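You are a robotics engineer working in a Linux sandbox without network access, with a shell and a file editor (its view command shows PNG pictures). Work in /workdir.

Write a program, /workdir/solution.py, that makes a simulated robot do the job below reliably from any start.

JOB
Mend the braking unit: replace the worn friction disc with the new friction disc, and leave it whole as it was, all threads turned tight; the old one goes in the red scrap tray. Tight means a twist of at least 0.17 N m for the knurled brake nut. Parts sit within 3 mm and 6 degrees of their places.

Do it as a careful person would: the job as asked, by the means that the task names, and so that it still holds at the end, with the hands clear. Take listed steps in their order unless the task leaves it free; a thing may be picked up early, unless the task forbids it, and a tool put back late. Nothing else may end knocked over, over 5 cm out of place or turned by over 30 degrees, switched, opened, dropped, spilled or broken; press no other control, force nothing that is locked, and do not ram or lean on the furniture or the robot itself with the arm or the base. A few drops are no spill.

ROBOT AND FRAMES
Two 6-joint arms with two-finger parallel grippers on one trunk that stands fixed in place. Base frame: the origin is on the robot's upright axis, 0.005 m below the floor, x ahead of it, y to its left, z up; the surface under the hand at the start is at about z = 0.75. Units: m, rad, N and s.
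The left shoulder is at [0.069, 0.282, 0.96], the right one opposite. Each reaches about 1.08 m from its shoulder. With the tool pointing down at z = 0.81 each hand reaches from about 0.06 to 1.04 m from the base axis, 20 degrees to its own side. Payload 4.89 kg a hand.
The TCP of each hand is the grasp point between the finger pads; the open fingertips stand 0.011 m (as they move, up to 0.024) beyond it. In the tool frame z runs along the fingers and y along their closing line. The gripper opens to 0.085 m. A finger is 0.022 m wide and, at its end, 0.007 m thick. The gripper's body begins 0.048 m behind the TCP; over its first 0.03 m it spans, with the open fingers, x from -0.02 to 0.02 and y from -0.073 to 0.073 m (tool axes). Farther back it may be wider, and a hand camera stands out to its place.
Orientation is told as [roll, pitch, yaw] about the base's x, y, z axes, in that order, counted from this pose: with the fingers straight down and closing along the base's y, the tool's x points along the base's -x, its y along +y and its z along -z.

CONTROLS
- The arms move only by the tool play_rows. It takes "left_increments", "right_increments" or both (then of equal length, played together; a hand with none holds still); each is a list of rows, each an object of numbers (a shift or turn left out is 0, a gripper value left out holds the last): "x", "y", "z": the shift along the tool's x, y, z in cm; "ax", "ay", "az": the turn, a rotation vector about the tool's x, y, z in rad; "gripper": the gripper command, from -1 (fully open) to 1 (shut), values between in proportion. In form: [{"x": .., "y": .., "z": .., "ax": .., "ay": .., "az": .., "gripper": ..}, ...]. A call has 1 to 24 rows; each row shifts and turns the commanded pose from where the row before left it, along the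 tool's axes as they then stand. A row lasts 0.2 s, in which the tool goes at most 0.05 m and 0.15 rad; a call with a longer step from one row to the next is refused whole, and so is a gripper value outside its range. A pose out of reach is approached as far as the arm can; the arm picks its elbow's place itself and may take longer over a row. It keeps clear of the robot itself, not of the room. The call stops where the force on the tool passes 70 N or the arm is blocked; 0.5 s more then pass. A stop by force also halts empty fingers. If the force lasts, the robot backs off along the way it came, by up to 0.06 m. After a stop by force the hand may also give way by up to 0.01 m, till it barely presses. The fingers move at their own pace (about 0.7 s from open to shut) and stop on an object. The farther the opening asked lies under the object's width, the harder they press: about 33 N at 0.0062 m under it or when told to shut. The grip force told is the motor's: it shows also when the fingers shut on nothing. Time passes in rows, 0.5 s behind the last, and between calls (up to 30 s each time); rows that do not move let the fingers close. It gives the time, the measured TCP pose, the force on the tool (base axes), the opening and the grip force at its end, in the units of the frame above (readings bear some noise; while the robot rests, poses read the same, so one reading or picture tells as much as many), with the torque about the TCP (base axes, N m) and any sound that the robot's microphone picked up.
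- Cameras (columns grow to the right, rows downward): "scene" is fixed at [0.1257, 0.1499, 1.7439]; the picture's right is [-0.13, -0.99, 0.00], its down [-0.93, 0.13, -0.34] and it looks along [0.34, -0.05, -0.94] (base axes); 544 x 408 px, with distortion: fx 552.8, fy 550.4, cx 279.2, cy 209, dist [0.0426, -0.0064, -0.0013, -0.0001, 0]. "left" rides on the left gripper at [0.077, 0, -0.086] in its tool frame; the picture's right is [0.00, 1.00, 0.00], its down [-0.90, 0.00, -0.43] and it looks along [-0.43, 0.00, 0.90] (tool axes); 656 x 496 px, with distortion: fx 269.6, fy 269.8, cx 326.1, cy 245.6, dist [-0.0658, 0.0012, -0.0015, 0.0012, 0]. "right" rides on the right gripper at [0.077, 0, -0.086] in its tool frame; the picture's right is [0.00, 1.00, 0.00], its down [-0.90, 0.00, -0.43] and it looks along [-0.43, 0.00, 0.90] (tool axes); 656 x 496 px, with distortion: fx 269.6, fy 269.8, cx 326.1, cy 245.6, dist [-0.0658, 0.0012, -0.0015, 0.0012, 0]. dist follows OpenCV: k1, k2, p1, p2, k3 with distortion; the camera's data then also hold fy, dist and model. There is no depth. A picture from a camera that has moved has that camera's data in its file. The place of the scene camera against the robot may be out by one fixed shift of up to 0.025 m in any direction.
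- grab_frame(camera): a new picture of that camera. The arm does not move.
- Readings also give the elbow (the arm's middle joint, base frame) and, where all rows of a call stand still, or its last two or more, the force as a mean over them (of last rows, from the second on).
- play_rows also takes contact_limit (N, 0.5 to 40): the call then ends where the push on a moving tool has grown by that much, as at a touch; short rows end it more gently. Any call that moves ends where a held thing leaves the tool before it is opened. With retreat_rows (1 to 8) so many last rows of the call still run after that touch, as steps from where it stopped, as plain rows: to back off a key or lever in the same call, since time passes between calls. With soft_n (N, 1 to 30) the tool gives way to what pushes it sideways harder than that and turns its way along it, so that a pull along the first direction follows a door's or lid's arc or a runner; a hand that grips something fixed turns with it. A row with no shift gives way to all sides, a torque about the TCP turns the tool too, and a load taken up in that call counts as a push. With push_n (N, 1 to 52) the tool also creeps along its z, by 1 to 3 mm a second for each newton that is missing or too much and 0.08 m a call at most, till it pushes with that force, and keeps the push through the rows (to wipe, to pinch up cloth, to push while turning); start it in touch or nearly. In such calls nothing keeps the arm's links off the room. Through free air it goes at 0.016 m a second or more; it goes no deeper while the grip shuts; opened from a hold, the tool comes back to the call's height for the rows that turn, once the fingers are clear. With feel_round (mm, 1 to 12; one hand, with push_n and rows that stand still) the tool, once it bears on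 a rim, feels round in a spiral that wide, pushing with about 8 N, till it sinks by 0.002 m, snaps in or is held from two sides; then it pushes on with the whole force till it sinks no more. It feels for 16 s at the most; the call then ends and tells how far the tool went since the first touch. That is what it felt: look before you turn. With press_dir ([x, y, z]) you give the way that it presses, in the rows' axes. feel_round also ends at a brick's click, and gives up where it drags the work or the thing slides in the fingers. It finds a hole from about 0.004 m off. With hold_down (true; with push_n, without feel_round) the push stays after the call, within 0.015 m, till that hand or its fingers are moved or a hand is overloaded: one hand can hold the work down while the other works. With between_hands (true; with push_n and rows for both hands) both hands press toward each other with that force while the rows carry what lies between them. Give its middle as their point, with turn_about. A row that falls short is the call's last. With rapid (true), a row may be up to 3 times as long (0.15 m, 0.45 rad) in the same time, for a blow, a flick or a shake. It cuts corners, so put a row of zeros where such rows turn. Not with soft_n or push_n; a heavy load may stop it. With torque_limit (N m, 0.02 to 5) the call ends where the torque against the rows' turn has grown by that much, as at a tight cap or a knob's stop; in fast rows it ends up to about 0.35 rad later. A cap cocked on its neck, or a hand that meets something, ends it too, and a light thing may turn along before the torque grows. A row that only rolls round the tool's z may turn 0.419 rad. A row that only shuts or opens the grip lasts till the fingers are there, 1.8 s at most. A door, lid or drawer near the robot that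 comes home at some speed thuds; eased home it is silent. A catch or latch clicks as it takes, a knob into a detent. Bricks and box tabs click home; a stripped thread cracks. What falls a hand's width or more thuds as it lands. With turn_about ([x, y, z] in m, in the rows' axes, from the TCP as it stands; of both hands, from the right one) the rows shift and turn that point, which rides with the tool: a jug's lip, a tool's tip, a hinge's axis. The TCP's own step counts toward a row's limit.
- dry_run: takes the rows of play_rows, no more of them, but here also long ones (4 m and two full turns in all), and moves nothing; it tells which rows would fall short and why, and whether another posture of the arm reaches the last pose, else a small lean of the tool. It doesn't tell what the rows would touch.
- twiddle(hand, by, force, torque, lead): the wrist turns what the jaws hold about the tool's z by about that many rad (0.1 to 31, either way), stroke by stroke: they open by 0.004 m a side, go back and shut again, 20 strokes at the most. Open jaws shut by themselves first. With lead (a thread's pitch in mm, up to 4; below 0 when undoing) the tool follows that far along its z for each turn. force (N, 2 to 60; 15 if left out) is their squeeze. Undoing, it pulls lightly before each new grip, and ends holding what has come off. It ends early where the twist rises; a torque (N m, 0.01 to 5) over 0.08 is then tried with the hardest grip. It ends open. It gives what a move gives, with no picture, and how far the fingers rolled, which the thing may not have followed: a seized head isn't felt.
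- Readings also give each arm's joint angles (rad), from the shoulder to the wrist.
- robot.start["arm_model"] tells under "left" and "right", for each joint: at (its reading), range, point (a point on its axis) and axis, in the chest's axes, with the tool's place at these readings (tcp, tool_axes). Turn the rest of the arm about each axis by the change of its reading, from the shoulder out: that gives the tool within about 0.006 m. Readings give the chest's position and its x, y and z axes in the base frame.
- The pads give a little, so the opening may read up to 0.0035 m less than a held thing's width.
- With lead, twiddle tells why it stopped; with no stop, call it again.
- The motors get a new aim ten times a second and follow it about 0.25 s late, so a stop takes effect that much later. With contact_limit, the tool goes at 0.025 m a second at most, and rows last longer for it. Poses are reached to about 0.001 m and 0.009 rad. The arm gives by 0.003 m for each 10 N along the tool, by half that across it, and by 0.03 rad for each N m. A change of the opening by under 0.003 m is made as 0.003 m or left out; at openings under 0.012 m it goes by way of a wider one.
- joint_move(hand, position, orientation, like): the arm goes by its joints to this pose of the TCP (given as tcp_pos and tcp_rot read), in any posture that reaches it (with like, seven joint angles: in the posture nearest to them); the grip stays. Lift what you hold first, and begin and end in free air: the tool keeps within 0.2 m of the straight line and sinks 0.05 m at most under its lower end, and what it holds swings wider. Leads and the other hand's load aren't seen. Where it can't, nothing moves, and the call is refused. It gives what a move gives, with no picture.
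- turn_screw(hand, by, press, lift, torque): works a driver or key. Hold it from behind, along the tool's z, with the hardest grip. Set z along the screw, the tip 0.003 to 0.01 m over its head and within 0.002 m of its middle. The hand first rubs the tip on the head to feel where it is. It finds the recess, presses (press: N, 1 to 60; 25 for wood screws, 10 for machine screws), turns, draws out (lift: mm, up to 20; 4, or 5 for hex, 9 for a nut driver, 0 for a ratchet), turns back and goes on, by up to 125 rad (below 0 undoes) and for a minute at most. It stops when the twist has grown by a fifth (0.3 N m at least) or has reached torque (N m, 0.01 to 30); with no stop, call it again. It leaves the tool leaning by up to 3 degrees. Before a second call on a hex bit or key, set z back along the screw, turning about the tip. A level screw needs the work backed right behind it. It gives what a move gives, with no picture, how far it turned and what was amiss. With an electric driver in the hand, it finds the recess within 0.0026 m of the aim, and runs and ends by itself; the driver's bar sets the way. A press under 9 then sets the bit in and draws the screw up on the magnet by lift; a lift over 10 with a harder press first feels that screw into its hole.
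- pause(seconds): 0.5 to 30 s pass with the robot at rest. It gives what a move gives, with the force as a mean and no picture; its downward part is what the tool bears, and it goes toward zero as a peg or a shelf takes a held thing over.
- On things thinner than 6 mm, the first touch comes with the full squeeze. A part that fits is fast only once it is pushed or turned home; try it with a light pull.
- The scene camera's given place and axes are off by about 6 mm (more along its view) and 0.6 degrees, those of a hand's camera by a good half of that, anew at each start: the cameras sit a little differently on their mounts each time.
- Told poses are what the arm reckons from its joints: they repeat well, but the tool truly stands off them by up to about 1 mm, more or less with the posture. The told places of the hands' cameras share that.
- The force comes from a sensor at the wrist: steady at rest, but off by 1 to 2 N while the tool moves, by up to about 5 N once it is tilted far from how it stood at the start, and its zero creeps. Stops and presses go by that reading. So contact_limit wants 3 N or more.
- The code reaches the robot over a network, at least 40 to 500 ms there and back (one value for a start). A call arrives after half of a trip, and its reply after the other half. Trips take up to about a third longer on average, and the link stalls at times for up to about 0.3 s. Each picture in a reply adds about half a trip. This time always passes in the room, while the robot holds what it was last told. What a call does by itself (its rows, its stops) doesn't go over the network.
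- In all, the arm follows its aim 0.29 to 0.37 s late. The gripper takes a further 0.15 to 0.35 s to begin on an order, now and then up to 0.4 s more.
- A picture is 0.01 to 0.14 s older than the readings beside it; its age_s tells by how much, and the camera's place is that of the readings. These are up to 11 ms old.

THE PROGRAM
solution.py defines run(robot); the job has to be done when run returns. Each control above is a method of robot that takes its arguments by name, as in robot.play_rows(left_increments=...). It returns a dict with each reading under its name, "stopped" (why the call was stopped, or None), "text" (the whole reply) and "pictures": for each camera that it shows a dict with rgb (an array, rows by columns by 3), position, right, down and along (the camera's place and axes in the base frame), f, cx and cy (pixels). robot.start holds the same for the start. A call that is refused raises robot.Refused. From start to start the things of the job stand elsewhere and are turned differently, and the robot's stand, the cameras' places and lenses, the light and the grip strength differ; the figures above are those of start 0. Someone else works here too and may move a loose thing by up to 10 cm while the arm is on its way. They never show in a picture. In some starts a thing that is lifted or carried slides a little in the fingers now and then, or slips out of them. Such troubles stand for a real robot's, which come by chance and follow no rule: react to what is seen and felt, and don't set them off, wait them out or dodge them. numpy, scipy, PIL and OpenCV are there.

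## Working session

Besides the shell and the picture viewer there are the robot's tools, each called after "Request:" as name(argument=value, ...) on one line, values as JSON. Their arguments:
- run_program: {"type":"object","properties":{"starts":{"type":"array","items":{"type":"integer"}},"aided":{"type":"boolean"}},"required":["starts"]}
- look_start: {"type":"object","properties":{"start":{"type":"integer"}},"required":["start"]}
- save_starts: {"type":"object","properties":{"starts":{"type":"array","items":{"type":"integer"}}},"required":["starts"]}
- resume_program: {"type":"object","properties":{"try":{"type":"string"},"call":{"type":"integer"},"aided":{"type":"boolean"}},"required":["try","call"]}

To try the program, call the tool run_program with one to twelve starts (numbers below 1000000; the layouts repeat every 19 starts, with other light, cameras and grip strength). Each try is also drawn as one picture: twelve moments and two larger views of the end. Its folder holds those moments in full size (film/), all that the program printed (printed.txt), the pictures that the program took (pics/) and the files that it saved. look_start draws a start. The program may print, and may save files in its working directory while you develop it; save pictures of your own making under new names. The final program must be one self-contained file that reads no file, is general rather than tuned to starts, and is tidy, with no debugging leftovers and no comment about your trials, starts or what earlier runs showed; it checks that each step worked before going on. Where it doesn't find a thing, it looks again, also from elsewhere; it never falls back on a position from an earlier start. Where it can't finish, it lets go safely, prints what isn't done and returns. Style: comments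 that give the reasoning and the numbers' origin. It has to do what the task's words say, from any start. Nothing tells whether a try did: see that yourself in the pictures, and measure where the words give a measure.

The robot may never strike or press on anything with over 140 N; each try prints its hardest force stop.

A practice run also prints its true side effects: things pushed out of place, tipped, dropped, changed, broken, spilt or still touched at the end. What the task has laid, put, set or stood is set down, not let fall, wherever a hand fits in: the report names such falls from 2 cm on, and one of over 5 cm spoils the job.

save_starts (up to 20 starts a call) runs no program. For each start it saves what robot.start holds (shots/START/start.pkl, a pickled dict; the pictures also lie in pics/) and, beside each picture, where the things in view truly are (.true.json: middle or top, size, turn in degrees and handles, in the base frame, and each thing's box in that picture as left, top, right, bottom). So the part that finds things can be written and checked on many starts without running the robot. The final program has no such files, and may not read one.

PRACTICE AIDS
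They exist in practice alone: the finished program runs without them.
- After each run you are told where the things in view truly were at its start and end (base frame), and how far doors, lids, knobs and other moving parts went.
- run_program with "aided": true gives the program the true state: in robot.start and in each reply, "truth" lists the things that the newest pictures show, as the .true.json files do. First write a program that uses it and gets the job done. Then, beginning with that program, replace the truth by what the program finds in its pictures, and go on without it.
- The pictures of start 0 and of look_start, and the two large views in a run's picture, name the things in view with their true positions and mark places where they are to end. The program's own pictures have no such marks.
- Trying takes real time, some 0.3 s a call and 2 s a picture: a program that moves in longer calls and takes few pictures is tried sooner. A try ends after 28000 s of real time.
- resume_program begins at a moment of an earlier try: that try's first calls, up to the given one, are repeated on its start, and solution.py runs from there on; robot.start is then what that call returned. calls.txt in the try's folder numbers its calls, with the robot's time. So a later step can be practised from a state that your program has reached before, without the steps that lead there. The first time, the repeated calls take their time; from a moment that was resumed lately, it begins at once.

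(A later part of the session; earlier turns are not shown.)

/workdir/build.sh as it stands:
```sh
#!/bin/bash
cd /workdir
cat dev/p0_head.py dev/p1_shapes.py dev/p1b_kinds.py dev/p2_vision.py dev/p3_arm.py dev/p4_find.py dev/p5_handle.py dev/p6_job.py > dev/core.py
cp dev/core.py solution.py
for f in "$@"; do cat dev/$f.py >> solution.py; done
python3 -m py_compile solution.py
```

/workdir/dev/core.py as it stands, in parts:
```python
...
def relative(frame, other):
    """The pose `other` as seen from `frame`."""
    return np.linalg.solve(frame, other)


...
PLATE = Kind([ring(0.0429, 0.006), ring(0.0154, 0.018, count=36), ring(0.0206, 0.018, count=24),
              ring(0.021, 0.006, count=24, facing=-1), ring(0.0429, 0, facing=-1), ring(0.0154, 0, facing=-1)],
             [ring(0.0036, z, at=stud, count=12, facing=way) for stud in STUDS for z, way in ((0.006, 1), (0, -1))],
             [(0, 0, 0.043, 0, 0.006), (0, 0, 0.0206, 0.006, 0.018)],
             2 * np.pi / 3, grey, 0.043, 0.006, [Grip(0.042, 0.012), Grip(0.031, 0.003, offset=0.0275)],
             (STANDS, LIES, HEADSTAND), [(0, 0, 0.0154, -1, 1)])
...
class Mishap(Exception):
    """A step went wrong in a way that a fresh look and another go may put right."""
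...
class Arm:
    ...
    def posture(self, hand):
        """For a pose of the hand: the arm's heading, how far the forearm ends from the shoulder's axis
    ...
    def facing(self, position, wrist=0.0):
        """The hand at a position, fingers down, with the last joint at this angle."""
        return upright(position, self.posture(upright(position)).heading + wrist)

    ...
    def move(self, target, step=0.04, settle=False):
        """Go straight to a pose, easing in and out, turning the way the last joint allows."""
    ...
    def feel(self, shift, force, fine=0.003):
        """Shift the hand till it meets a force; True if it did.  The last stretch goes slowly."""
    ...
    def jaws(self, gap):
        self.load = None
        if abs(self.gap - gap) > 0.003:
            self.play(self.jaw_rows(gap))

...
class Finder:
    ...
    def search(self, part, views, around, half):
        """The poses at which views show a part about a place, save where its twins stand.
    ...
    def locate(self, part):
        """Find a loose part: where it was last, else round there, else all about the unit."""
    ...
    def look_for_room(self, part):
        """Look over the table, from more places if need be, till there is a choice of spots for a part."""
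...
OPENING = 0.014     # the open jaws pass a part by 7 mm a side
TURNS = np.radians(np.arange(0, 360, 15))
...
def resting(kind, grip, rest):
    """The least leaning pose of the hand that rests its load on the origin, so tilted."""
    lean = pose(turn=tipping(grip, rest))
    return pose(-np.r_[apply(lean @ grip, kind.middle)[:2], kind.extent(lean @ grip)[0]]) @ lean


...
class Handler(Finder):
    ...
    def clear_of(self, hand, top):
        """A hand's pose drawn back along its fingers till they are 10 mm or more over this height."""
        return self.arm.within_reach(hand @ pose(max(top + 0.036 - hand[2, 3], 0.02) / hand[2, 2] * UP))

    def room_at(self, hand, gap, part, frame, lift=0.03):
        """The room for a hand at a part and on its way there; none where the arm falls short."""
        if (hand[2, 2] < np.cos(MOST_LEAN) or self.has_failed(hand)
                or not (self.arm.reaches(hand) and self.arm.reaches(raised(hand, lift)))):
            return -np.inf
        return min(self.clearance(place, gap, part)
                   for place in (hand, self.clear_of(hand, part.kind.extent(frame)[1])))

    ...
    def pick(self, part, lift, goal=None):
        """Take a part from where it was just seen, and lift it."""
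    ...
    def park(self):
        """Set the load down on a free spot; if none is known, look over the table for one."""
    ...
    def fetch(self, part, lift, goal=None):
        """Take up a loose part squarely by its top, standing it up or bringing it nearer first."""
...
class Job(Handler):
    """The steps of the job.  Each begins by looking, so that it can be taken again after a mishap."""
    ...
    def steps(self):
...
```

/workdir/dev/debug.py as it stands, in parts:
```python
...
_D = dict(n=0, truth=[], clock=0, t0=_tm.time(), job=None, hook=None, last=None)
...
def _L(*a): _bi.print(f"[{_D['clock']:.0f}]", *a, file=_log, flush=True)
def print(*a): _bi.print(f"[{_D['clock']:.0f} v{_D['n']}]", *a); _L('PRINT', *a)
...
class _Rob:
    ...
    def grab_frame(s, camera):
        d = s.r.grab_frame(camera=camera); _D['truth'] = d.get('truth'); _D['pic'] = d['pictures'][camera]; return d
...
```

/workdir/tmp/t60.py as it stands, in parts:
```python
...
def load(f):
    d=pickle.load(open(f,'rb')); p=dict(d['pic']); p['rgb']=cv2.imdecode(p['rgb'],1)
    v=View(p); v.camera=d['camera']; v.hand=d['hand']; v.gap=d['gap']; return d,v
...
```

View /workdir/runs/038_start3005/film.png

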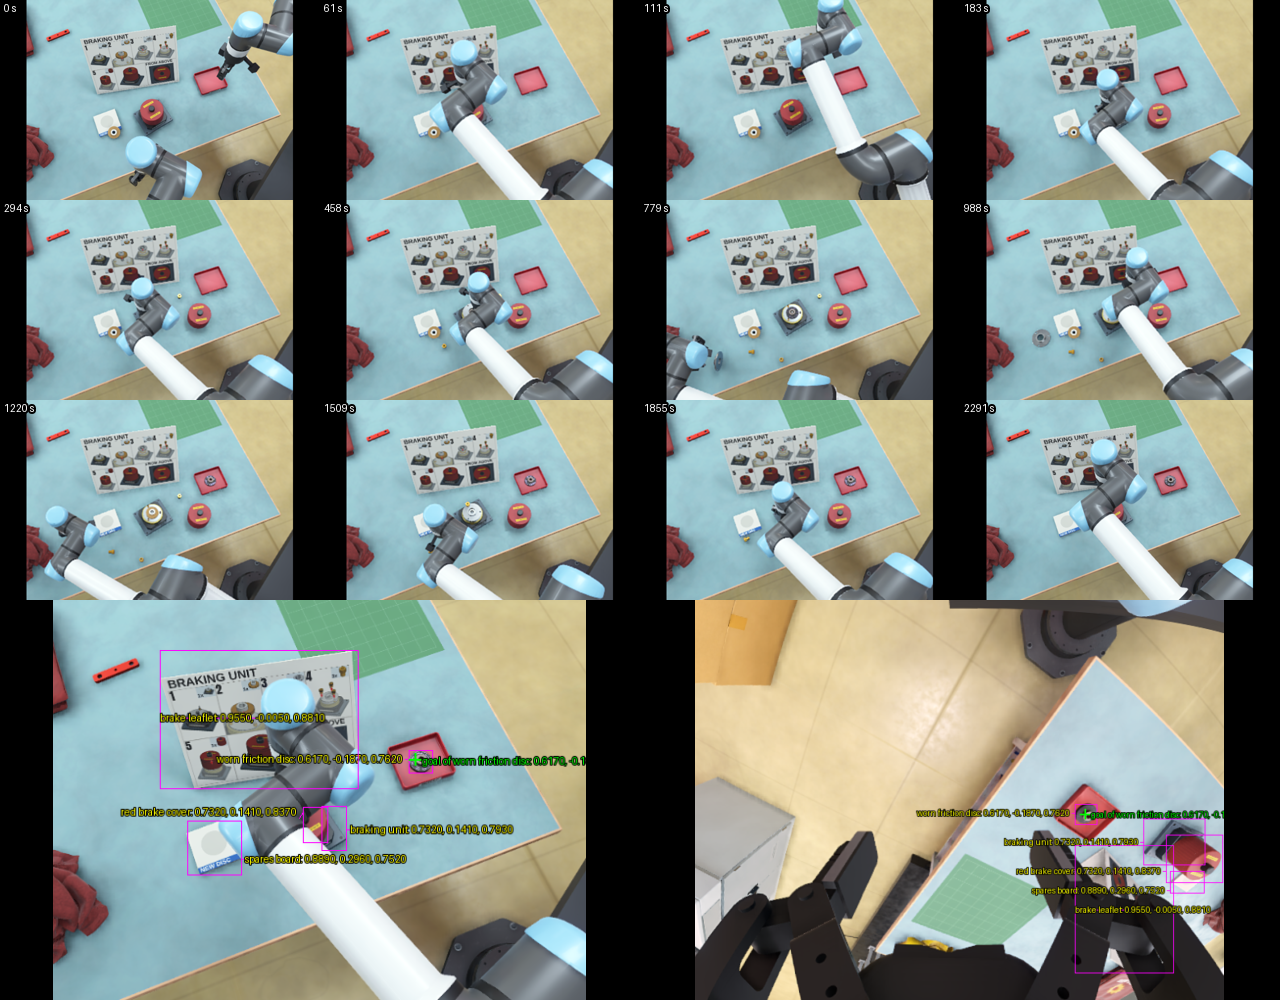

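```bash
cd /workdir && cat > dev/flip.py <<'E'


# ======== practice harness: turns the plate over, and has the program right it
def _flip(j):
    p = j.plate; j.fetch(p, 0.012); j.park(); j.locate(p); j.look_for_room(p)
    grips = PLATE.grips
    def placing(spots):
        at = resting(PLATE, j.arm.grip, 1.74)
        for spot in spots:
            hands = [h for h in (j.arm.facing(spot, y) @ at for y in TURNS) if j.room_at(h, j.arm.gap + OPENING, p, h @ j.arm.grip) > -0.001]
            if hands: return min(hands, key=lambda h: abs(j.arm.posture(h).wrist))
        raise Mishap('harness: no room')
    def let_go():
        j.arm.jaws(j.arm.gap + OPENING); j.arm.feel(0.03 * j.arm.aim[:3, 2] * (1, 1, 0), 8)
        j.arm.move(j.clear_of(j.arm.aim, j.table + 0.09), 0.02, settle=True)
    try:
        PLATE.grips = grips[1:]; j.rests = lambda part: (1.74,); j.placing = placing; j.let_go = let_go
        j.pick(p, 0.012); j.park()
    finally:
        PLATE.grips = grips; del j.rests, j.placing, j.let_go
    _L('HARNESS flipped')
def _right(j):
    j.fetch(j.plate, 0.012); j.park()
def run(robot):
    j = _D['job'] = Job(_Rob(robot))
    st = j.steps(); st = st[:11] + [('harness flip', partial(_flip, j)), ('right the plate', partial(_right, j))] * 2 + st[-1:]
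    j.steps = lambda: st; j.run()
E
./build.sh debug flip; pgrep -fc t62.py; grep -c OK tmp/t62.out; grep -v OK tmp/t62.out | tail -n +13 | cut -c1-200
```

```text
3
142
023_start76 [41, 42, 43] the pressure plate 38 {'old': None, 'new': None} DIFF {'old': False, 'new': False}
023_start94 [47, 48, 49] the pressure plate 38 {'old': None, 'new': None} DIFF {'old': False, 'new': False}
```

Request:
run_program(starts=[3005,3002,3003,3004,3016,3018], aided=true)

```text
start 3005: the program ran to its end; ended at 1605 s after 653 calls; force stops 0; side effects: none; picture: runs/039_start3005/film.png
truly, at the start (base frame, m): braking unit middle [0.732, 0.141, 0.793], turned -111.0 degrees; new friction disc middle [0.829, 0.314, 0.765], turned -147.0 degrees; red brake cover middle [0.732, 0.141, 0.837], turned -111.0 degrees; red scrap tray top [0.617, -0.187, 0.752], turned -124.0 degrees; red scrap tray middle [0.617, -0.187, 0.76], turned -124.0 degrees
truly, at the end (base frame, m): braking unit middle [0.732, 0.141, 0.793], turned -111.0 degrees; new friction disc middle [0.829, 0.314, 0.765], turned -147.0 degrees; pressure plate middle [0.925, 0.466, 0.757], turned -78.0 degrees; knurled brake nut middle [0.689, -0.021, 0.761], turned 162.0 degrees; knurled brake nut middle [0.75, 0.33, 0.761], turned -172.0 degrees; knurled brake nut middle [0.691, 0.302, 0.761], turned -166.0 degrees; red brake cover middle [0.553, 0.011, 0.794], turned -133.0 degrees; worn friction disc middle [0.732, 0.141, 0.824], turned -111.0 degrees; red scrap tray top [0.617, -0.187, 0.752], turned -124.0 degrees
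[610 v48] harness flip: the fingers cannot get at the pressure plate
[699 v59] harness flip: the fingers cannot get at the pressure plate
[735 v63] harness flip: the pressure plate has slipped out of the fingers
[806 v70] harness flip: the pressure plate has been moved
[952 v86] harness flip: the fingers cannot get at the pressure plate
[1045 v98] harness flip: the fingers cannot get at the pressure plate
[1137 v110] harness flip: the fingers cannot get at the pressure plate
[1228 v122] harness flip: the fingers cannot get at the pressure plate
[1322 v134] harness flip: the fingers cannot get at the pressure plate
[1415 v146] harness flip: the fingers cannot get at the pressure plate
[1507 v158] harness flip: the fingers cannot get at the pressure plate
[1602 v170] harness flip: the fingers cannot get at the pressure plate
[1602 v170] Not done: harness flip; right the plate; harness flip; right the plate; take the hand away

start 3002: the program ran to its end; ended at 1413 s after 668 calls; force stops 0; side effects: none; picture: runs/039_start3002/film.png
truly, at the start (base frame, m): braking unit middle [0.454, 0.14, 0.797], turned -55.0 degrees; new friction disc middle [0.424, 0.449, 0.769], turned 122.0 degrees; red brake cover middle [0.454, 0.14, 0.841], turned -55.0 degrees; red scrap tray top [0.586, -0.144, 0.756], turned -82.0 degrees; red scrap tray middle [0.586, -0.144, 0.764], turned -82.0 degrees; brake leaflet middle [0.73, 0.137, 0.884], turned -82.0 degrees; spares board middle [0.483, 0.454, 0.756], turned -78.0 degrees
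truly, at the end (base frame, m): braking unit middle [0.454, 0.14, 0.797], turned -55.0 degrees; new friction disc middle [0.424, 0.449, 0.769], turned 122.0 degrees; pressure plate middle [0.428, -0.158, 0.761], turned -76.0 degrees; knurled brake nut middle [0.511, 0.298, 0.765], turned -112.0 degrees; knurled brake nut middle [0.38, 0.29, 0.765], turned -109.0 degrees; knurled brake nut middle [0.408, -0.066, 0.765], turned -149.0 degrees; red brake cover middle [0.658, 0.473, 0.798], turned -12.0 degrees; worn friction disc middle [0.454, 0.14, 0.828], turned -55.0 degrees; red scrap tray top [0.586, -0.144, 0.756], turned -82.0 degrees
[567 v48] harness flip: the fingers cannot get at the pressure plate
[648 v60] harness flip: the fingers cannot get at the pressure plate
[719 v70] harness flip: the fingers cannot get at the pressure plate
[801 v82] harness flip: the fingers cannot get at the pressure plate
[872 v92] harness flip: the fingers cannot get at the pressure plate
[952 v104] harness flip: the fingers cannot get at the pressure plate
[1024 v114] harness flip: the fingers cannot get at the pressure plate
[1106 v126] harness flip: the fingers cannot get at the pressure plate
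[1178 v136] harness flip: the fingers cannot get at the pressure plate
[1258 v148] harness flip: the fingers cannot get at the pressure plate
[1330 v158] harness flip: the fingers cannot get at the pressure plate
[1410 v170] harness flip: the fingers cannot get at the pressure plate
[1410 v170] Not done: harness flip; right the plate; harness flip; right the plate; take the hand away

start 3003: the program ran to its end; ended at 1301 s after 625 calls; force stops 0; side effects: none; picture: runs/039_start3003/film.png
truly, at the start (base frame, m): braking unit middle [0.401, 0.357, 0.796], turned -40.0 degrees; new friction disc middle [0.441, 0.567, 0.769], turned 0.0 degrees; red brake cover middle [0.401, 0.357, 0.84], turned -40.0 degrees; red scrap tray top [0.565, -0.04, 0.755], turned -60.0 degrees; red scrap tray middle [0.565, -0.04, 0.764], turned -60.0 degrees; spares board middle [0.467, 0.561, 0.755], turned -85.0 degrees; brake leaflet middle [0.7, 0.357, 0.884], turned -84.0 degrees
truly, at the end (base frame, m): braking unit middle [0.401, 0.357, 0.796], turned -40.0 degrees; new friction disc middle [0.441, 0.567, 0.769], turned 0.0 degrees; pressure plate middle [0.612, 0.686, 0.76], turned 8.0 degrees; knurled brake nut middle [0.339, 0.203, 0.764], turned -146.0 degrees; knurled brake nut middle [0.494, 0.728, 0.764], turned -83.0 degrees; knurled brake nut middle [0.667, 0.023, 0.764], turned -143.0 degrees; red brake cover middle [0.463, 0.143, 0.797], turned -63.0 degrees; worn friction disc middle [0.401, 0.357, 0.827], turned -40.0 degrees; red scrap tray top [0.565, -0.04, 0.755], turned -60.0 degrees; spares board middle [0.467, 0.561, 0.755], turned -85.0 degrees; brake leaflet middle [0.7, 0.357, 0.884], turned -84.0 degrees
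[536 v47] harness flip: the fingers cannot get at the pressure plate
[601 v56] harness flip: the fingers cannot get at the pressure plate
[669 v66] harness flip: the fingers cannot get at the pressure plate
[732 v75] harness flip: the fingers cannot get at the pressure plate
[807 v86] harness flip: the fingers cannot get at the pressure plate
[869 v95] harness flip: the fingers cannot get at the pressure plate
[905 v99] harness flip: the pressure plate has slipped out of the fingers
[1029 v114] harness flip: the fingers cannot get at the pressure plate
[1091 v123] harness flip: the fingers cannot get at the pressure plate
[1160 v133] harness flip: the fingers cannot get at the pressure plate
[1235 v144] harness flip: the fingers cannot get at the pressure plate
[1298 v153] harness flip: the fingers cannot get at the pressure plate
[1298 v153] Not done: harness flip; right the plate; harness flip; right the plate; take the hand away

start 3004: the program ran to its end; ended at 1468 s after 699 calls; force stops 0; side effects: none; picture: runs/039_start3004/film.png
truly, at the start (base frame, m): braking unit middle [0.666, 0.091, 0.788], turned -99.0 degrees; new friction disc middle [0.863, 0.327, 0.761], turned 60.0 degrees; red brake cover middle [0.666, 0.091, 0.832], turned -99.0 degrees; red scrap tray top [0.602, -0.14, 0.747], turned -113.0 degrees; red scrap tray middle [0.602, -0.14, 0.755], turned -113.0 degrees
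truly, at the end (base frame, m): braking unit middle [0.666, 0.091, 0.788], turned -99.0 degrees; new friction disc middle [0.863, 0.327, 0.761], turned 60.0 degrees; pressure plate middle [0.541, -0.286, 0.752], turned -136.0 degrees; knurled brake nut middle [0.507, 0.033, 0.756], turned 174.0 degrees; knurled brake nut middle [0.806, 0.195, 0.756], turned -166.0 degrees; knurled brake nut middle [0.452, -0.071, 0.756], turned 166.0 degrees; red brake cover middle [0.724, 0.305, 0.789], turned -74.0 degrees; worn friction disc middle [0.666, 0.091, 0.819], turned -99.0 degrees; red scrap tray top [0.602, -0.14, 0.747], turned -113.0 degrees
[566 v51] harness flip: the fingers cannot get at the pressure plate
[646 v63] harness flip: the fingers cannot get at the pressure plate
[729 v75] harness flip: the fingers cannot get at the pressure plate
[810 v87] harness flip: the fingers cannot get at the pressure plate
[891 v99] harness flip: the fingers cannot get at the pressure plate
[972 v111] harness flip: the fingers cannot get at the pressure plate
[1053 v123] harness flip: the fingers cannot get at the pressure plate
[1134 v135] harness flip: the fingers cannot get at the pressure plate
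[1218 v147] harness flip: the fingers cannot get at the pressure plate
[1300 v159] harness flip: the fingers cannot get at the pressure plate
[1382 v171] harness flip: the fingers cannot get at the pressure plate
[1466 v183] harness flip: the fingers cannot get at the pressure plate
[1466 v183] Not done: harness flip; right the plate; harness flip; right the plate; take the hand away

start 3016: the program ran to its end; ended at 1244 s after 609 calls; force stops 0; side effects: none; picture: runs/039_start3016/film.png
truly, at the start (base frame, m): braking unit middle [0.633, 0.184, 0.782], turned -135.0 degrees; new friction disc middle [0.628, 0.355, 0.755], turned 126.0 degrees; red brake cover middle [0.633, 0.184, 0.826], turned -135.0 degrees; red scrap tray top [0.719, -0.223, 0.741], turned -108.0 degrees; spares board middle [0.624, 0.391, 0.741], turned -75.0 degrees; red scrap tray middle [0.719, -0.223, 0.75], turned -108.0 degrees
truly, at the end (base frame, m): braking unit middle [0.633, 0.184, 0.782], turned -135.0 degrees; new friction disc middle [0.628, 0.355, 0.755], turned 126.0 degrees; pressure plate middle [0.518, -0.134, 0.746], turned 171.0 degrees; knurled brake nut middle [0.783, 0.453, 0.75], turned 178.0 degrees; knurled brake nut middle [0.743, 0.403, 0.75], turned 167.0 degrees; knurled brake nut middle [0.5, 0.283, 0.75], turned 162.0 degrees; red brake cover middle [0.63, -0.035, 0.783], turned -148.0 degrees; worn friction disc middle [0.633, 0.184, 0.813], turned -135.0 degrees; red scrap tray top [0.719, -0.223, 0.741], turned -108.0 degrees; spares board middle [0.624, 0.391, 0.741], turned -75.0 degrees; brake leaflet middle [0.885, 0.108, 0.87], turned -86.0 degrees
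[527 v45] harness flip: the fingers cannot get at the pressure plate
[593 v54] harness flip: the fingers cannot get at the pressure plate
[658 v63] harness flip: the fingers cannot get at the pressure plate
[724 v72] harness flip: the fingers cannot get at the pressure plate
[788 v81] harness flip: the fingers cannot get at the pressure plate
[852 v90] harness flip: the fingers cannot get at the pressure plate
[916 v99] harness flip: the fingers cannot get at the pressure plate
[980 v108] harness flip: the fingers cannot get at the pressure plate
[1045 v117] harness flip: the fingers cannot get at the pressure plate
[1111 v126] harness flip: the fingers cannot get at the pressure plate
[1176 v135] harness flip: the fingers cannot get at the pressure plate
[1241 v144] harness flip: the fingers cannot get at the pressure plate
[1241 v144] Not done: harness flip; right the plate; harness flip; right the plate; take the hand away

start 3018: the program ran to its end; ended at 1351 s after 620 calls; force stops 0; side effects: none; picture: runs/039_start3018/film.png
truly, at the start (base frame, m): braking unit middle [0.493, 0.166, 0.793], turned -99.0 degrees; new friction disc middle [0.751, 0.409, 0.764], turned -92.0 degrees; red brake cover middle [0.493, 0.166, 0.837], turned -99.0 degrees; red scrap tray top [0.59, -0.19, 0.752], turned -106.0 degrees; red scrap tray middle [0.59, -0.19, 0.76], turned -106.0 degrees; spares board middle [0.687, 0.413, 0.752], turned -101.0 degrees; brake leaflet middle [0.842, 0.117, 0.881], turned -96.0 degrees
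truly, at the end (base frame, m): braking unit middle [0.493, 0.166, 0.793], turned -99.0 degrees; new friction disc middle [0.751, 0.409, 0.764], turned -92.0 degrees; pressure plate middle [0.62, 0.044, 0.757], turned -112.0 degrees; knurled brake nut middle [0.533, 0.332, 0.761], turned -156.0 degrees; knurled brake nut middle [0.668, 0.125, 0.761], turned -175.0 degrees; knurled brake nut middle [0.613, 0.3, 0.761], turned -154.0 degrees; red brake cover middle [0.443, -0.048, 0.794], turned -128.0 degrees; worn friction disc middle [0.493, 0.166, 0.824], turned -99.0 degrees; red scrap tray top [0.59, -0.19, 0.752], turned -106.0 degrees
[560 v46] harness flip: the fingers cannot get at the pressure plate
[630 v55] harness flip: the fingers cannot get at the pressure plate
[705 v65] harness flip: the fingers cannot get at the pressure plate
[775 v74] harness flip: the fingers cannot get at the pressure plate
[848 v84] harness flip: the fingers cannot get at the pressure plate
[918 v93] harness flip: the fingers cannot get at the pressure plate
[991 v103] harness flip: the fingers cannot get at the pressure plate
[1061 v112] harness flip: the fingers cannot get at the pressure plate
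[1135 v122] harness flip: the fingers cannot get at the pressure plate
[1204 v131] harness flip: the fingers cannot get at the pressure plate
[1278 v141] harness flip: the fingers cannot get at the pressure plate
[1348 v150] harness flip: the fingers cannot get at the pressure plate
[1348 v150] Not done: harness flip; right the plate; harness flip; right the plate; take the hand away
```

```bash
cd /workdir && cp tmp/final35.py solution.py; for r in runs/039_*; do echo $r; grep "inspect the pressure plate\|placing the pressure\|HARNESS\|PRINT\|=== .*right" $r/log.txt | sed 's/ \[[^]]*\]//g' | grep -v "placing.*t0.0$" | cut -c1-120; done; grep -c OK tmp/t62.out; grep -v OK tmp/t62.out | tail -n +13 | cut -c1-200
```

```text
runs/039_start3002
[511] inspect the pressure plate True y-56.7 t0.0 ERR yaw 0.3 truetilt 0
[550] inspect the pressure plate True y-56.7 t0.0 ERR yaw 0.3 truetilt 0
[567] PRINT harness flip: the fingers cannot get at the pressure plate
[584] inspect the pressure plate True y-56.6 t0.0 ERR yaw 0.4 truetilt 0
[627] inspect the pressure plate True y-76.0 t0.0 ERR yaw 0.0 truetilt 0
[648] PRINT harness flip: the fingers cannot get at the pressure plate
[665] inspect the pressure plate True y-76.1 t0.0 ERR yaw -0.1 truetilt 0
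[708] inspect the pressure plate True y-57.6 t0.0 ERR yaw 0.4 truetilt 0
[719] PRINT harness flip: the fingers cannot get at the pressure plate
[735] inspect the pressure plate True y-57.5 t0.0 ERR yaw 0.5 truetilt 0
[779] inspect the pressure plate True y-76.3 t0.0 ERR yaw -0.3 truetilt 0
[801] PRINT harness flip: the fingers cannot get at the pressure plate
[818] inspect the pressure plate True y-76.2 t0.0 ERR yaw -0.2 truetilt 0
[862] inspect the pressure plate True y-57.6 t0.0 ERR yaw 0.4 truetilt 0
[872] PRINT harness flip: the fingers cannot get at the pressure plate
[888] inspect the pressure plate True y-57.6 t0.0 ERR yaw 0.4 truetilt 0
[932] inspect the pressure plate True y-75.7 t0.0 ERR yaw 0.3 truetilt 0
[952] PRINT harness flip: the fingers cannot get at the pressure plate
[970] inspect the pressure plate True y-75.7 t0.0 ERR yaw 0.3 truetilt 0
[1014] inspect the pressure plate True y-56.5 t0.0 ERR yaw 0.5 truetilt 0
[1024] PRINT harness flip: the fingers cannot get at the pressure plate
[1040] inspect the pressure plate True y-56.5 t0.0 ERR yaw 0.5 truetilt 0
[1084] inspect the pressure plate True y-76.5 t0.0 ERR yaw 0.5 truetilt 0
[1106] PRINT harness flip: the fingers cannot get at the pressure plate
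[1123] inspect the pressure plate True y-76.7 t0.0 ERR yaw 0.3 truetilt 0
[1167] inspect the pressure plate True y-57.4 t0.0 ERR yaw 0.6 truetilt 0
[1178] PRINT harness flip: the fingers cannot get at the pressure plate
[1194] inspect the pressure plate True y-57.5 t0.0 ERR yaw 0.5 truetilt 0
[1238] inspect the pressure plate True y-76.0 t0.0 ERR yaw 0.0 truetilt 0
[1258] PRINT harness flip: the fingers cannot get at the pressure plate
[1276] inspect the pressure plate True y-75.9 t0.0 ERR yaw 0.1 truetilt 0
[1320] inspect the pressure plate True y-56.2 t0.0 ERR yaw -0.2 truetilt 0
[1330] PRINT harness flip: the fingers cannot get at the pressure plate
[1346] inspect the pressure plate True y-56.3 t0.0 ERR yaw -0.3 truetilt 0
[1390] inspect the pressure plate True y-76.2 t0.0 ERR yaw -0.2 truetilt 0
[1410] PRINT harness flip: the fingers cannot get at the pressure plate
[1410] PRINT Not done: harness flip; right the plate; harness flip; right the plate; take the hand away
runs/039_start3003
[483] inspect the pressure plate True y37.0 t0.0 ERR yaw -0.0 truetilt 0
[520] inspect the pressure plate True y36.9 t0.0 ERR yaw -0.1 truetilt 0
[536] PRINT harness flip: the fingers cannot get at the pressure plate
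[552] inspect the pressure plate True y36.9 t0.0 ERR yaw -0.1 truetilt 0
[594] inspect the pressure plate True y8.1 t0.0 ERR yaw 0.1 truetilt 0
[601] PRINT harness flip: the fingers cannot get at the pressure plate
[618] inspect the pressure plate True y8.1 t0.0 ERR yaw 0.1 truetilt 0
[660] inspect the pressure plate True y27.6 t0.0 ERR yaw -0.4 truetilt 0
[669] PRINT harness flip: the fingers cannot get at the pressure plate
[685] inspect the pressure plate True y27.5 t0.0 ERR yaw -0.5 truetilt 0
[727] inspect the pressure plate True y52.1 t0.0 ERR yaw 0.1 truetilt 0
[732] PRINT harness flip: the fingers cannot get at the pressure plate
[751] inspect the pressure plate True y52.1 t0.0 ERR yaw 0.1 truetilt 0
[792] inspect the pressure plate True y28.2 t0.0 ERR yaw 0.2 truetilt 0
[807] PRINT harness flip: the fingers cannot get at the pressure plate
[822] inspect the pressure plate True y28.2 t0.0 ERR yaw 0.2 truetilt 0
[864] inspect the pressure plate True y8.3 t0.0 ERR yaw 0.3 truetilt 0
[869] PRINT harness flip: the fingers cannot get at the pressure plate
[887] inspect the pressure plate True y8.3 t0.0 ERR yaw 0.3 truetilt 0
[905] PRINT harness flip: the pressure plate has slipped out of the fingers
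[961] inspect the pressure plate True y27.9 t0.0 ERR yaw -0.1 truetilt 0
[1012] inspect the pressure plate True y36.7 t0.0 ERR yaw -0.3 truetilt 0
[1029] PRINT harness flip: the fingers cannot get at the pressure plate
[1044] inspect the pressure plate True y36.7 t0.0 ERR yaw -0.3 truetilt 0
[1086] inspect the pressure plate True y8.9 t0.0 ERR yaw -0.1 truetilt 0
[1091] PRINT harness flip: the fingers cannot get at the pressure plate
[1109] inspect the pressure plate True y8.8 t0.0 ERR yaw -0.2 truetilt 0
[1150] inspect the pressure plate True y27.2 t0.0 ERR yaw 0.2 truetilt 0
[1160] PRINT harness flip: the fingers cannot get at the pressure plate
[1176] inspect the pressure plate True y27.2 t0.0 ERR yaw 0.2 truetilt 0
[1217] inspect the pressure plate True y46.7 t0.0 ERR yaw -0.3 truetilt 0
[1235] PRINT harness flip: the fingers cannot get at the pressure plate
[1250] inspect the pressure plate True y46.7 t0.0 ERR yaw -0.3 truetilt 0
[1293] inspect the pressure plate True y8.1 t0.0 ERR yaw 0.1 truetilt 0
[1298] PRINT harness flip: the fingers cannot get at the pressure plate
[1298] PRINT Not done: harness flip; right the plate; harness flip; right the plate; take the hand away
runs/039_start3004
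[507] inspect the pressure plate True y-136.9 t0.0 ERR yaw 0.1 truetilt 0
[544] inspect the pressure plate True y-136.8 t0.0 ERR yaw 0.2 truetilt 0
[566] PRINT harness flip: the fingers cannot get at the pressure plate
[583] inspect the pressure plate True y-136.8 t0.0 ERR yaw 0.2 truetilt 0
[625] inspect the pressure plate True y-136.6 t0.0 ERR yaw 0.4 truetilt 0
[646] PRINT harness flip: the fingers cannot get at the pressure plate
[664] inspect the pressure plate True y-136.6 t0.0 ERR yaw 0.4 truetilt 0
[707] inspect the pressure plate True y-136.7 t0.0 ERR yaw 0.3 truetilt 0
[729] PRINT harness flip: the fingers cannot get at the pressure plate
[747] inspect the pressure plate True y-136.8 t0.0 ERR yaw 0.2 truetilt 0
[789] inspect the pressure plate True y-136.8 t0.0 ERR yaw 0.2 truetilt 0
[810] PRINT harness flip: the fingers cannot get at the pressure plate
[826] inspect the pressure plate True y-136.9 t0.0 ERR yaw 0.1 truetilt 0
[869] inspect the pressure plate True y-136.9 t0.0 ERR yaw 0.1 truetilt 0
[891] PRINT harness flip: the fingers cannot get at the pressure plate
[907] inspect the pressure plate True y-136.9 t0.0 ERR yaw 0.1 truetilt 0
[950] inspect the pressure plate True y-135.9 t0.0 ERR yaw 0.1 truetilt 0
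[972] PRINT harness flip: the fingers cannot get at the pressure plate
[989] inspect the pressure plate True y-135.9 t0.0 ERR yaw 0.1 truetilt 0
[1031] inspect the pressure plate True y-136.9 t0.0 ERR yaw 0.1 truetilt 0
[1053] PRINT harness flip: the fingers cannot get at the pressure plate
[1071] inspect the pressure plate True y-136.9 t0.0 ERR yaw 0.1 truetilt 0
[1114] inspect the pressure plate True y-137.0 t0.0 ERR yaw -0.0 truetilt 0
[1134] PRINT harness flip: the fingers cannot get at the pressure plate
[1153] inspect the pressure plate True y-137.0 t0.0 ERR yaw -0.0 truetilt 0
[1195] inspect the pressure plate True y-137.0 t0.0 ERR yaw 0.0 truetilt 0
[1218] PRINT harness flip: the fingers cannot get at the pressure plate
[1235] inspect the pressure plate True y-137.0 t0.0 ERR yaw -0.0 truetilt 0
[1278] inspect the pressure plate True y-136.5 t0.0 ERR yaw -0.5 truetilt 0
[1300] PRINT harness flip: the fingers cannot get at the pressure plate
[1318] inspect the pressure plate True y-136.6 t0.0 ERR yaw -0.6 truetilt 0
[1360] inspect the pressure plate True y-136.5 t0.0 ERR yaw -0.5 truetilt 0
[1382] PRINT harness flip: the fingers cannot get at the pressure plate
[1401] inspect the pressure plate True y-136.6 t0.0 ERR yaw -0.6 truetilt 0
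[1443] inspect the pressure plate True y-136.1 t0.0 ERR yaw -0.1 truetilt 0
[1466] PRINT harness flip: the fingers cannot get at the pressure plate
[1466] PRINT Not done: harness flip; right the plate; harness flip; right the plate; take the hand away
runs/039_start3005
[544] inspect the pressure plate True y-76.6 t0.0 ERR yaw 0.4 truetilt 0
[587] inspect the pressure plate True y-76.6 t0.0 ERR yaw 0.4 truetilt 0
[610] PRINT harness flip: the fingers cannot get at the pressure plate
[630] inspect the pressure plate True y-76.6 t0.0 ERR yaw 0.4 truetilt 0
[678] inspect the pressure plate True y-79.5 t0.0 ERR yaw 0.5 truetilt 0
[699] PRINT harness flip: the fingers cannot get at the pressure plate
[717] inspect the pressure plate True y-79.4 t0.0 ERR yaw 0.6 truetilt 0
[735] PRINT harness flip: the pressure plate has slipped out of the fingers
[797] inspect the pressure plate True y-79.6 t0.0 ERR yaw 0.4 truetilt 0
[806] PRINT harness flip: the pressure plate has been moved
[869] inspect the pressure plate True y-79.8 t0.0 ERR yaw 0.2 truetilt 0
[927] inspect the pressure plate True y-79.2 t0.0 ERR yaw 0.8 truetilt 0
[952] PRINT harness flip: the fingers cannot get at the pressure plate
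[973] inspect the pressure plate True y-79.3 t0.0 ERR yaw 0.7 truetilt 0
[1021] inspect the pressure plate True y-77.4 t0.0 ERR yaw 0.6 truetilt 0
[1045] PRINT harness flip: the fingers cannot get at the pressure plate
[1065] inspect the pressure plate True y-77.4 t0.0 ERR yaw 0.6 truetilt 0
[1113] inspect the pressure plate True y-78.8 t0.0 ERR yaw 0.2 truetilt 0
[1137] PRINT harness flip: the fingers cannot get at the pressure plate
[1157] inspect the pressure plate True y-78.8 t0.0 ERR yaw 0.2 truetilt 0
[1205] inspect the pressure plate True y-78.4 t0.0 ERR yaw 0.6 truetilt 0
[1228] PRINT harness flip: the fingers cannot get at the pressure plate
[1249] inspect the pressure plate True y-78.3 t0.0 ERR yaw 0.7 truetilt 0
[1297] inspect the pressure plate True y-79.4 t0.0 ERR yaw 0.6 truetilt 0
[1322] PRINT harness flip: the fingers cannot get at the pressure plate
[1343] inspect the pressure plate True y-79.4 t0.0 ERR yaw 0.6 truetilt 0
[1391] inspect the pressure plate True y-78.0 t0.0 ERR yaw 0.0 truetilt 0
[1415] PRINT harness flip: the fingers cannot get at the pressure plate
[1436] inspect the pressure plate True y-77.9 t0.0 ERR yaw 0.1 truetilt 0
[1484] inspect the pressure plate True y-79.0 t0.0 ERR yaw -0.0 truetilt 0
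[1507] PRINT harness flip: the fingers cannot get at the pressure plate
[1528] inspect the pressure plate True y-79.1 t0.0 ERR yaw -0.1 truetilt 0
[1576] inspect the pressure plate True y-78.1 t0.0 ERR yaw -0.1 truetilt 0
[1602] PRINT harness flip: the fingers cannot get at the pressure plate
[1602] PRINT Not done: harness flip; right the plate; harness flip; right the plate; take the hand away
runs/039_start3016
[484] inspect the pressure plate True y-173.8 t0.0 ERR yaw 0.2 truetilt 0
[521] inspect the pressure plate True y-174.7 t0.0 ERR yaw 0.3 truetilt 0
[527] PRINT harness flip: the fingers cannot get at the pressure plate
[544] inspect the pressure plate True y-174.8 t0.0 ERR yaw 0.2 truetilt 0
[586] inspect the pressure plate True y171.7 t0.0 ERR yaw -0.3 truetilt 0
[593] PRINT harness flip: the fingers cannot get at the pressure plate
[609] inspect the pressure plate True y171.7 t0.0 ERR yaw -0.3 truetilt 0
[651] inspect the pressure plate True y164.8 t0.0 ERR yaw -0.2 truetilt 0
[658] PRINT harness flip: the fingers cannot get at the pressure plate
[676] inspect the pressure plate True y164.7 t0.0 ERR yaw -0.3 truetilt 0
[717] inspect the pressure plate True y170.4 t0.0 ERR yaw 0.4 truetilt 0
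[724] PRINT harness flip: the fingers cannot get at the pressure plate
[740] inspect the pressure plate True y170.4 t0.0 ERR yaw 0.4 truetilt 0
[782] inspect the pressure plate True y-173.8 t0.0 ERR yaw 0.2 truetilt 0
[788] PRINT harness flip: the fingers cannot get at the pressure plate
[805] inspect the pressure plate True y-173.9 t0.0 ERR yaw 0.1 truetilt 0
[847] inspect the pressure plate True y171.4 t0.0 ERR yaw 0.4 truetilt 0
[852] PRINT harness flip: the fingers cannot get at the pressure plate
[868] inspect the pressure plate True y171.4 t0.0 ERR yaw 0.4 truetilt 0
[910] inspect the pressure plate True y-173.6 t0.0 ERR yaw 0.4 truetilt 0
[916] PRINT harness flip: the fingers cannot get at the pressure plate
[933] inspect the pressure plate True y-173.6 t0.0 ERR yaw 0.4 truetilt 0
[975] inspect the pressure plate True y171.1 t0.0 ERR yaw 0.1 truetilt 0
[980] PRINT harness flip: the fingers cannot get at the pressure plate
[996] inspect the pressure plate True y171.1 t0.0 ERR yaw 0.1 truetilt 0
[1038] inspect the pressure plate True y165.7 t0.0 ERR yaw -0.3 truetilt 0
[1045] PRINT harness flip: the fingers cannot get at the pressure plate
[1064] inspect the pressure plate True y165.7 t0.0 ERR yaw -0.3 truetilt 0
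[1105] inspect the pressure plate True y170.4 t0.0 ERR yaw 0.4 truetilt 0
[1111] PRINT harness flip: the fingers cannot get at the pressure plate
[1129] inspect the pressure plate True y170.3 t0.0 ERR yaw 0.3 truetilt 0
[1171] inspect the pressure plate True y164.4 t0.0 ERR yaw -0.6 truetilt 0
[1176] PRINT harness flip: the fingers cannot get at the pressure plate
[1193] inspect the pressure plate True y164.4 t0.0 ERR yaw -0.6 truetilt 0
[1234] inspect the pressure plate True y171.1 t0.0 ERR yaw 0.1 truetilt 0
[1241] PRINT harness flip: the fingers cannot get at the pressure plate
[1241] PRINT Not done: harness flip; right the plate; harness flip; right the plate; take the hand away
runs/039_start3018
[509] inspect the pressure plate True y-70.1 t0.0 ERR yaw -0.1 truetilt 0
[548] inspect the pressure plate True y-70.1 t0.0 ERR yaw -0.1 truetilt 0
[560] PRINT harness flip: the fingers cannot get at the pressure plate
[577] inspect the pressure plate True y-70.1 t0.0 ERR yaw -0.1 truetilt 0
[623] inspect the pressure plate True y-112.1 t0.0 ERR yaw -0.1 truetilt 0
[630] PRINT harness flip: the fingers cannot get at the pressure plate
[648] inspect the pressure plate True y-112.1 t0.0 ERR yaw -0.1 truetilt 0
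[694] inspect the pressure plate True y-70.2 t0.0 ERR yaw -0.2 truetilt 0
[705] PRINT harness flip: the fingers cannot get at the pressure plate
[722] inspect the pressure plate True y-70.1 t0.0 ERR yaw -0.1 truetilt 0
[768] inspect the pressure plate True y-112.0 t0.0 ERR yaw 0.0 truetilt 0
[775] PRINT harness flip: the fingers cannot get at the pressure plate
[793] inspect the pressure plate True y-112.0 t0.0 ERR yaw -0.0 truetilt 0
[838] inspect the pressure plate True y-72.2 t0.0 ERR yaw -0.2 truetilt 0
[848] PRINT harness flip: the fingers cannot get at the pressure plate
[865] inspect the pressure plate True y-72.1 t0.0 ERR yaw -0.1 truetilt 0
[911] inspect the pressure plate True y-112.0 t0.0 ERR yaw -0.0 truetilt 0
[918] PRINT harness flip: the fingers cannot get at the pressure plate
[936] inspect the pressure plate True y-112.0 t0.0 ERR yaw 0.0 truetilt 0
[982] inspect the pressure plate True y-70.1 t0.0 ERR yaw -0.1 truetilt 0
[991] PRINT harness flip: the fingers cannot get at the pressure plate
[1008] inspect the pressure plate True y-70.1 t0.0 ERR yaw -0.1 truetilt 0
[1055] inspect the pressure plate True y-112.2 t0.0 ERR yaw -0.2 truetilt 0
[1061] PRINT harness flip: the fingers cannot get at the pressure plate
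[1079] inspect the pressure plate True y-112.2 t0.0 ERR yaw -0.2 truetilt 0
[1125] inspect the pressure plate True y-70.0 t0.0 ERR yaw 0.0 truetilt 0
[1135] PRINT harness flip: the fingers cannot get at the pressure plate
[1152] inspect the pressure plate True y-70.0 t0.0 ERR yaw 0.0 truetilt 0
[1198] inspect the pressure plate True y-112.0 t0.0 ERR yaw 0.0 truetilt 0
[1204] PRINT harness flip: the fingers cannot get at the pressure plate
[1222] inspect the pressure plate True y-112.0 t0.0 ERR yaw -0.0 truetilt 0
[1268] inspect the pressure plate True y-69.9 t0.0 ERR yaw 0.1 truetilt 0
[1278] PRINT harness flip: the fingers cannot get at the pressure plate
[1295] inspect the pressure plate True y-69.9 t0.0 ERR yaw 0.1 truetilt 0
[1341] inspect the pressure plate True y-112.4 t0.0 ERR yaw -0.4 truetilt 0
[1348] PRINT harness flip: the fingers cannot get at the pressure plate
[1348] PRINT Not done: harness flip; right the plate; harness flip; right the plate; take the hand away
151
023_start76 [41, 42, 43] the pressure plate 38 {'old': None, 'new': None} DIFF {'old': False, 'new': False}
023_start94 [47, 48, 49] the pressure plate 38 {'old': None, 'new': None} DIFF {'old': False, 'new': False}
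037_start3005 [18, 19, 20] the pressure plate 90 {'old': None, 'new': (0.8, 0)} DIFF {'old': False, 'new': True}
END
```

```bash
cd /workdir && cat > tmp/mkres.py <<'E'
import re,pickle,numpy as np
S={}
for r in ('019_start62','019_start59','019_start71'):
    vs=[]
    for l in open(f'runs/{r}/log.txt'):
        m=re.search(r'view v(\d+)',l)
        if m: vs.append(int(m[1]))
        if re.search('inspect the pressure plate True.*truetilt 180',l): break
    d=pickle.load(open(f'runs/{r}/v{vs[-1]:03d}.pkl','rb'))
    calls=[l.split() for l in open(f'runs/{r}/calls.txt')]; c=[c for c in calls if c[-1]=='grab_frame'][vs[-1]-1]
    print(r,'call',int(c[0])-1,c,d['clock'],d['fitted'])
    S[tuple(np.round(d['hand'][:3,3],3).tolist())]=dict(table=float(d['table']),unit=d['unit'].tolist(),mount=np.linalg.solve(d['hand'],d['camera']).tolist(),frames={k:v.tolist() for k,v in d['frames'].items()})
d=pickle.load(open('runs/038_start3005/v001.pkl','rb')); d['frames']['the pressure plate'][:2,3]=0.76,0.25
S[(0.673,0.154,1.068)]=dict(table=float(d['table']),unit=d['unit'].tolist(),mount=np.linalg.solve(d['hand'],d['camera']).tolist(),frames={k:v.tolist() for k,v in d['frames'].items()})
open('dev/reshead.py','w').write(f'''

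_S={S}
def run(robot):
    for c in ('left','right'): robot.start['pictures'][c]=robot.grab_frame(camera=c)['pictures'][c]
    j=_D['job']=Job(_Rob(robot))
    s=_S[min(_S,key=lambda k:np.linalg.norm(j.arm.hand[:3,3]-k))]
    j.table=s['table']; j.unit=np.array(s['unit']); j.arm.correction=relative(j.arm.told_mount,np.array(s['mount'])); j.fitted={{j.worn}}
    for p in j.parts: p.frame=np.array(s['frames'][p.name]); p.handled=p in (j.cover,j.plate,*j.nuts)
    st=j.steps(); st=[st[2],st[10],st[-1]]; j.steps=lambda: st
    j.run()
''')
E
python3 tmp/mkres.py && ./build.sh debug reshead
```

```text
019_start62 call 240 ['241', '610.6', 's', 'grab_frame'] 610.5 ['the worn disc']
019_start59 call 210 ['211', '499.3', 's', 'grab_frame'] 499.2 ['the worn disc']
019_start71 call 248 ['249', '611.2', 's', 'grab_frame'] 611.1 ['the worn disc']
```

Request:
resume_program(try="036_start3005", call=199, aided=true)

```text
start 3005: the program ran to its end; ended at 711 s after 60 calls; force stops 0; side effects: none; picture: runs/040_start3005/film.png
truly, at the start (base frame, m): braking unit middle [0.732, 0.141, 0.793], turned -111.0 degrees; new friction disc middle [0.829, 0.314, 0.765], turned -147.0 degrees; red brake cover middle [0.732, 0.141, 0.837], turned -111.0 degrees; red scrap tray top [0.617, -0.187, 0.752], turned -124.0 degrees; red scrap tray middle [0.617, -0.187, 0.76], turned -124.0 degrees
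truly, at the end (base frame, m): braking unit middle [0.732, 0.141, 0.793], turned -111.0 degrees; new friction disc middle [0.829, 0.314, 0.765], turned -147.0 degrees; pressure plate middle [0.894, 0.483, 0.757], turned -136.0 degrees; knurled brake nut middle [0.691, -0.021, 0.761], turned 163.0 degrees; knurled brake nut middle [0.779, 0.391, 0.758], turned 128.0 degrees; knurled brake nut middle [0.646, 0.335, 0.761], turned -81.0 degrees; red brake cover middle [0.554, 0.012, 0.794], turned -133.0 degrees; worn friction disc middle [0.732, 0.141, 0.824], turned -111.0 degrees; red scrap tray top [0.617, -0.187, 0.752], turned -124.0 degrees; spares board middle [0.889, 0.296, 0.752], turned -121.0 degrees; red t-shirt middle [1.106, 0.64, 0.79], its own corners (two of the hem, then the upper outer ends) [[0.991, 0.707, 0.75], [1.121, 0.649, 0.749], [0.971, 0.604, 0.752], [1.067, 0.729, 0.749]], the middle of its top edge [1.202, 0.545, 0.756], 13% lying open
[711 v15] Done: the new disc is in, the nuts are tight, the cover is on, the worn disc is in the tray.
```

```bash
cd /workdir && for r in runs/040_*; do grep "inspect the pressure plate\|placing the pressure\|PRINT" $r/log.txt | sed 's/ ERR \[[^]]*\]//g' | cut -c1-150 | head -12; grep -A14 "placing the pressure.*t80" $r/log.txt | grep play_rows | cut -c1-260; done
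```

```text
[563] inspect the pressure plate True [0.7446 0.2674 0.767 ] y-56.3 t180.0 [0.86, 0.97, 0.87] 
[609] placing the pressure plate 57 hand [0.8867 0.4479 0.7982] y-151.4 t51.0 part [0.8892 0.4806 0.7904] y-16.4 t80.2
[649] inspect the pressure plate True [0.8692 0.4675 0.7489] y-14.4 t0.0 [0.84, 0.88, 0.88] yaw -0.4 truetilt 0
[694] placing the pressure plate 57 hand [0.8947 0.4835 0.7779] y13.6 t0.0 part [0.8944 0.4834 0.748 ] y-16.4 t0.0
[711] PRINT Done: the new disc is in, the nuts are tight, the cover is on, the worn disc is in the tray.
[612]    . play_rows {'left_increments': 6} [0.7329, 0.2943, 0.9204] [-0.002, -0.85, 0.068] F [0.2, -0.5, -1.9] Tz 0.08 gap 0.0288 39.8 q6 0.049 
[618]    . play_rows {'left_increments': 24} [0.8844, 0.4461, 0.9195] [0.061, 0.881, -2.569] F [-0.9, 0.1, -1.8] Tz 0.01 gap 0.0284 40.0 q6 -2.84 
[619]    . play_rows {'left_increments': 1} [0.8871, 0.4475, 0.9195] [0.005, 0.887, -2.639] F [0.1, 0.0, -1.2] Tz 0.05 gap 0.0288 40.1 q6 -2.885 
[621]    . play_rows {'left_increments': 7} [0.8868, 0.4479, 0.8278] [0.005, 0.887, -2.637] F [0.0, 0.2, -1.0] Tz 0.01 gap 0.0288 39.5 q6 -2.885 
[626]    . play_rows {'left_increments': 24, 'contact_limit': 4} [0.8869, 0.4477, 0.7976] [0.005, 0.887, -2.639] F [0.0, -0.3, -0.2] Tz 0.09 gap 0.0288 39.6 q6 -2.885 ["stopped in row 12 (left hand): the force on the tool changed by as much as was asked; the c
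[627]    . play_rows {'left_increments': 1} [0.8868, 0.4477, 0.7977] [0.005, 0.887, -2.637] F [-0.3, -0.1, 2.2] Tz 0.06 gap 0.0428 0.3 q6 -2.885 
[629]    . play_rows {'left_increments': 5, 'contact_limit': 8} [0.8658, 0.4361, 0.7971] [0.007, 0.887, -2.637] F [-0.2, -0.5, 0.6] Tz 0.08 gap 0.0428 0.0 q6 -2.875 
```

Request:
resume_program(try="019_start62", call=240, aided=true)

```text
refused: try: one of 036_start3015, 036_start3013, 036_start3005, 037_start3005, 038_start3005, 039_start3016, 039_start3018, 039_start3002, 039_start3003, 039_start3004, 039_start3005, 040_start3005
```

Request:
resume_program(try="019_start59", call=210, aided=true)

```text
refused: try: one of 036_start3015, 036_start3013, 036_start3005, 037_start3005, 038_start3005, 039_start3016, 039_start3018, 039_start3002, 039_start3003, 039_start3004, 039_start3005, 040_start3005
```

Request:
resume_program(try="019_start71", call=248, aided=true)

```text
refused: try: one of 036_start3015, 036_start3013, 036_start3005, 037_start3005, 038_start3005, 039_start3016, 039_start3018, 039_start3002, 039_start3003, 039_start3004, 039_start3005, 040_start3005
```

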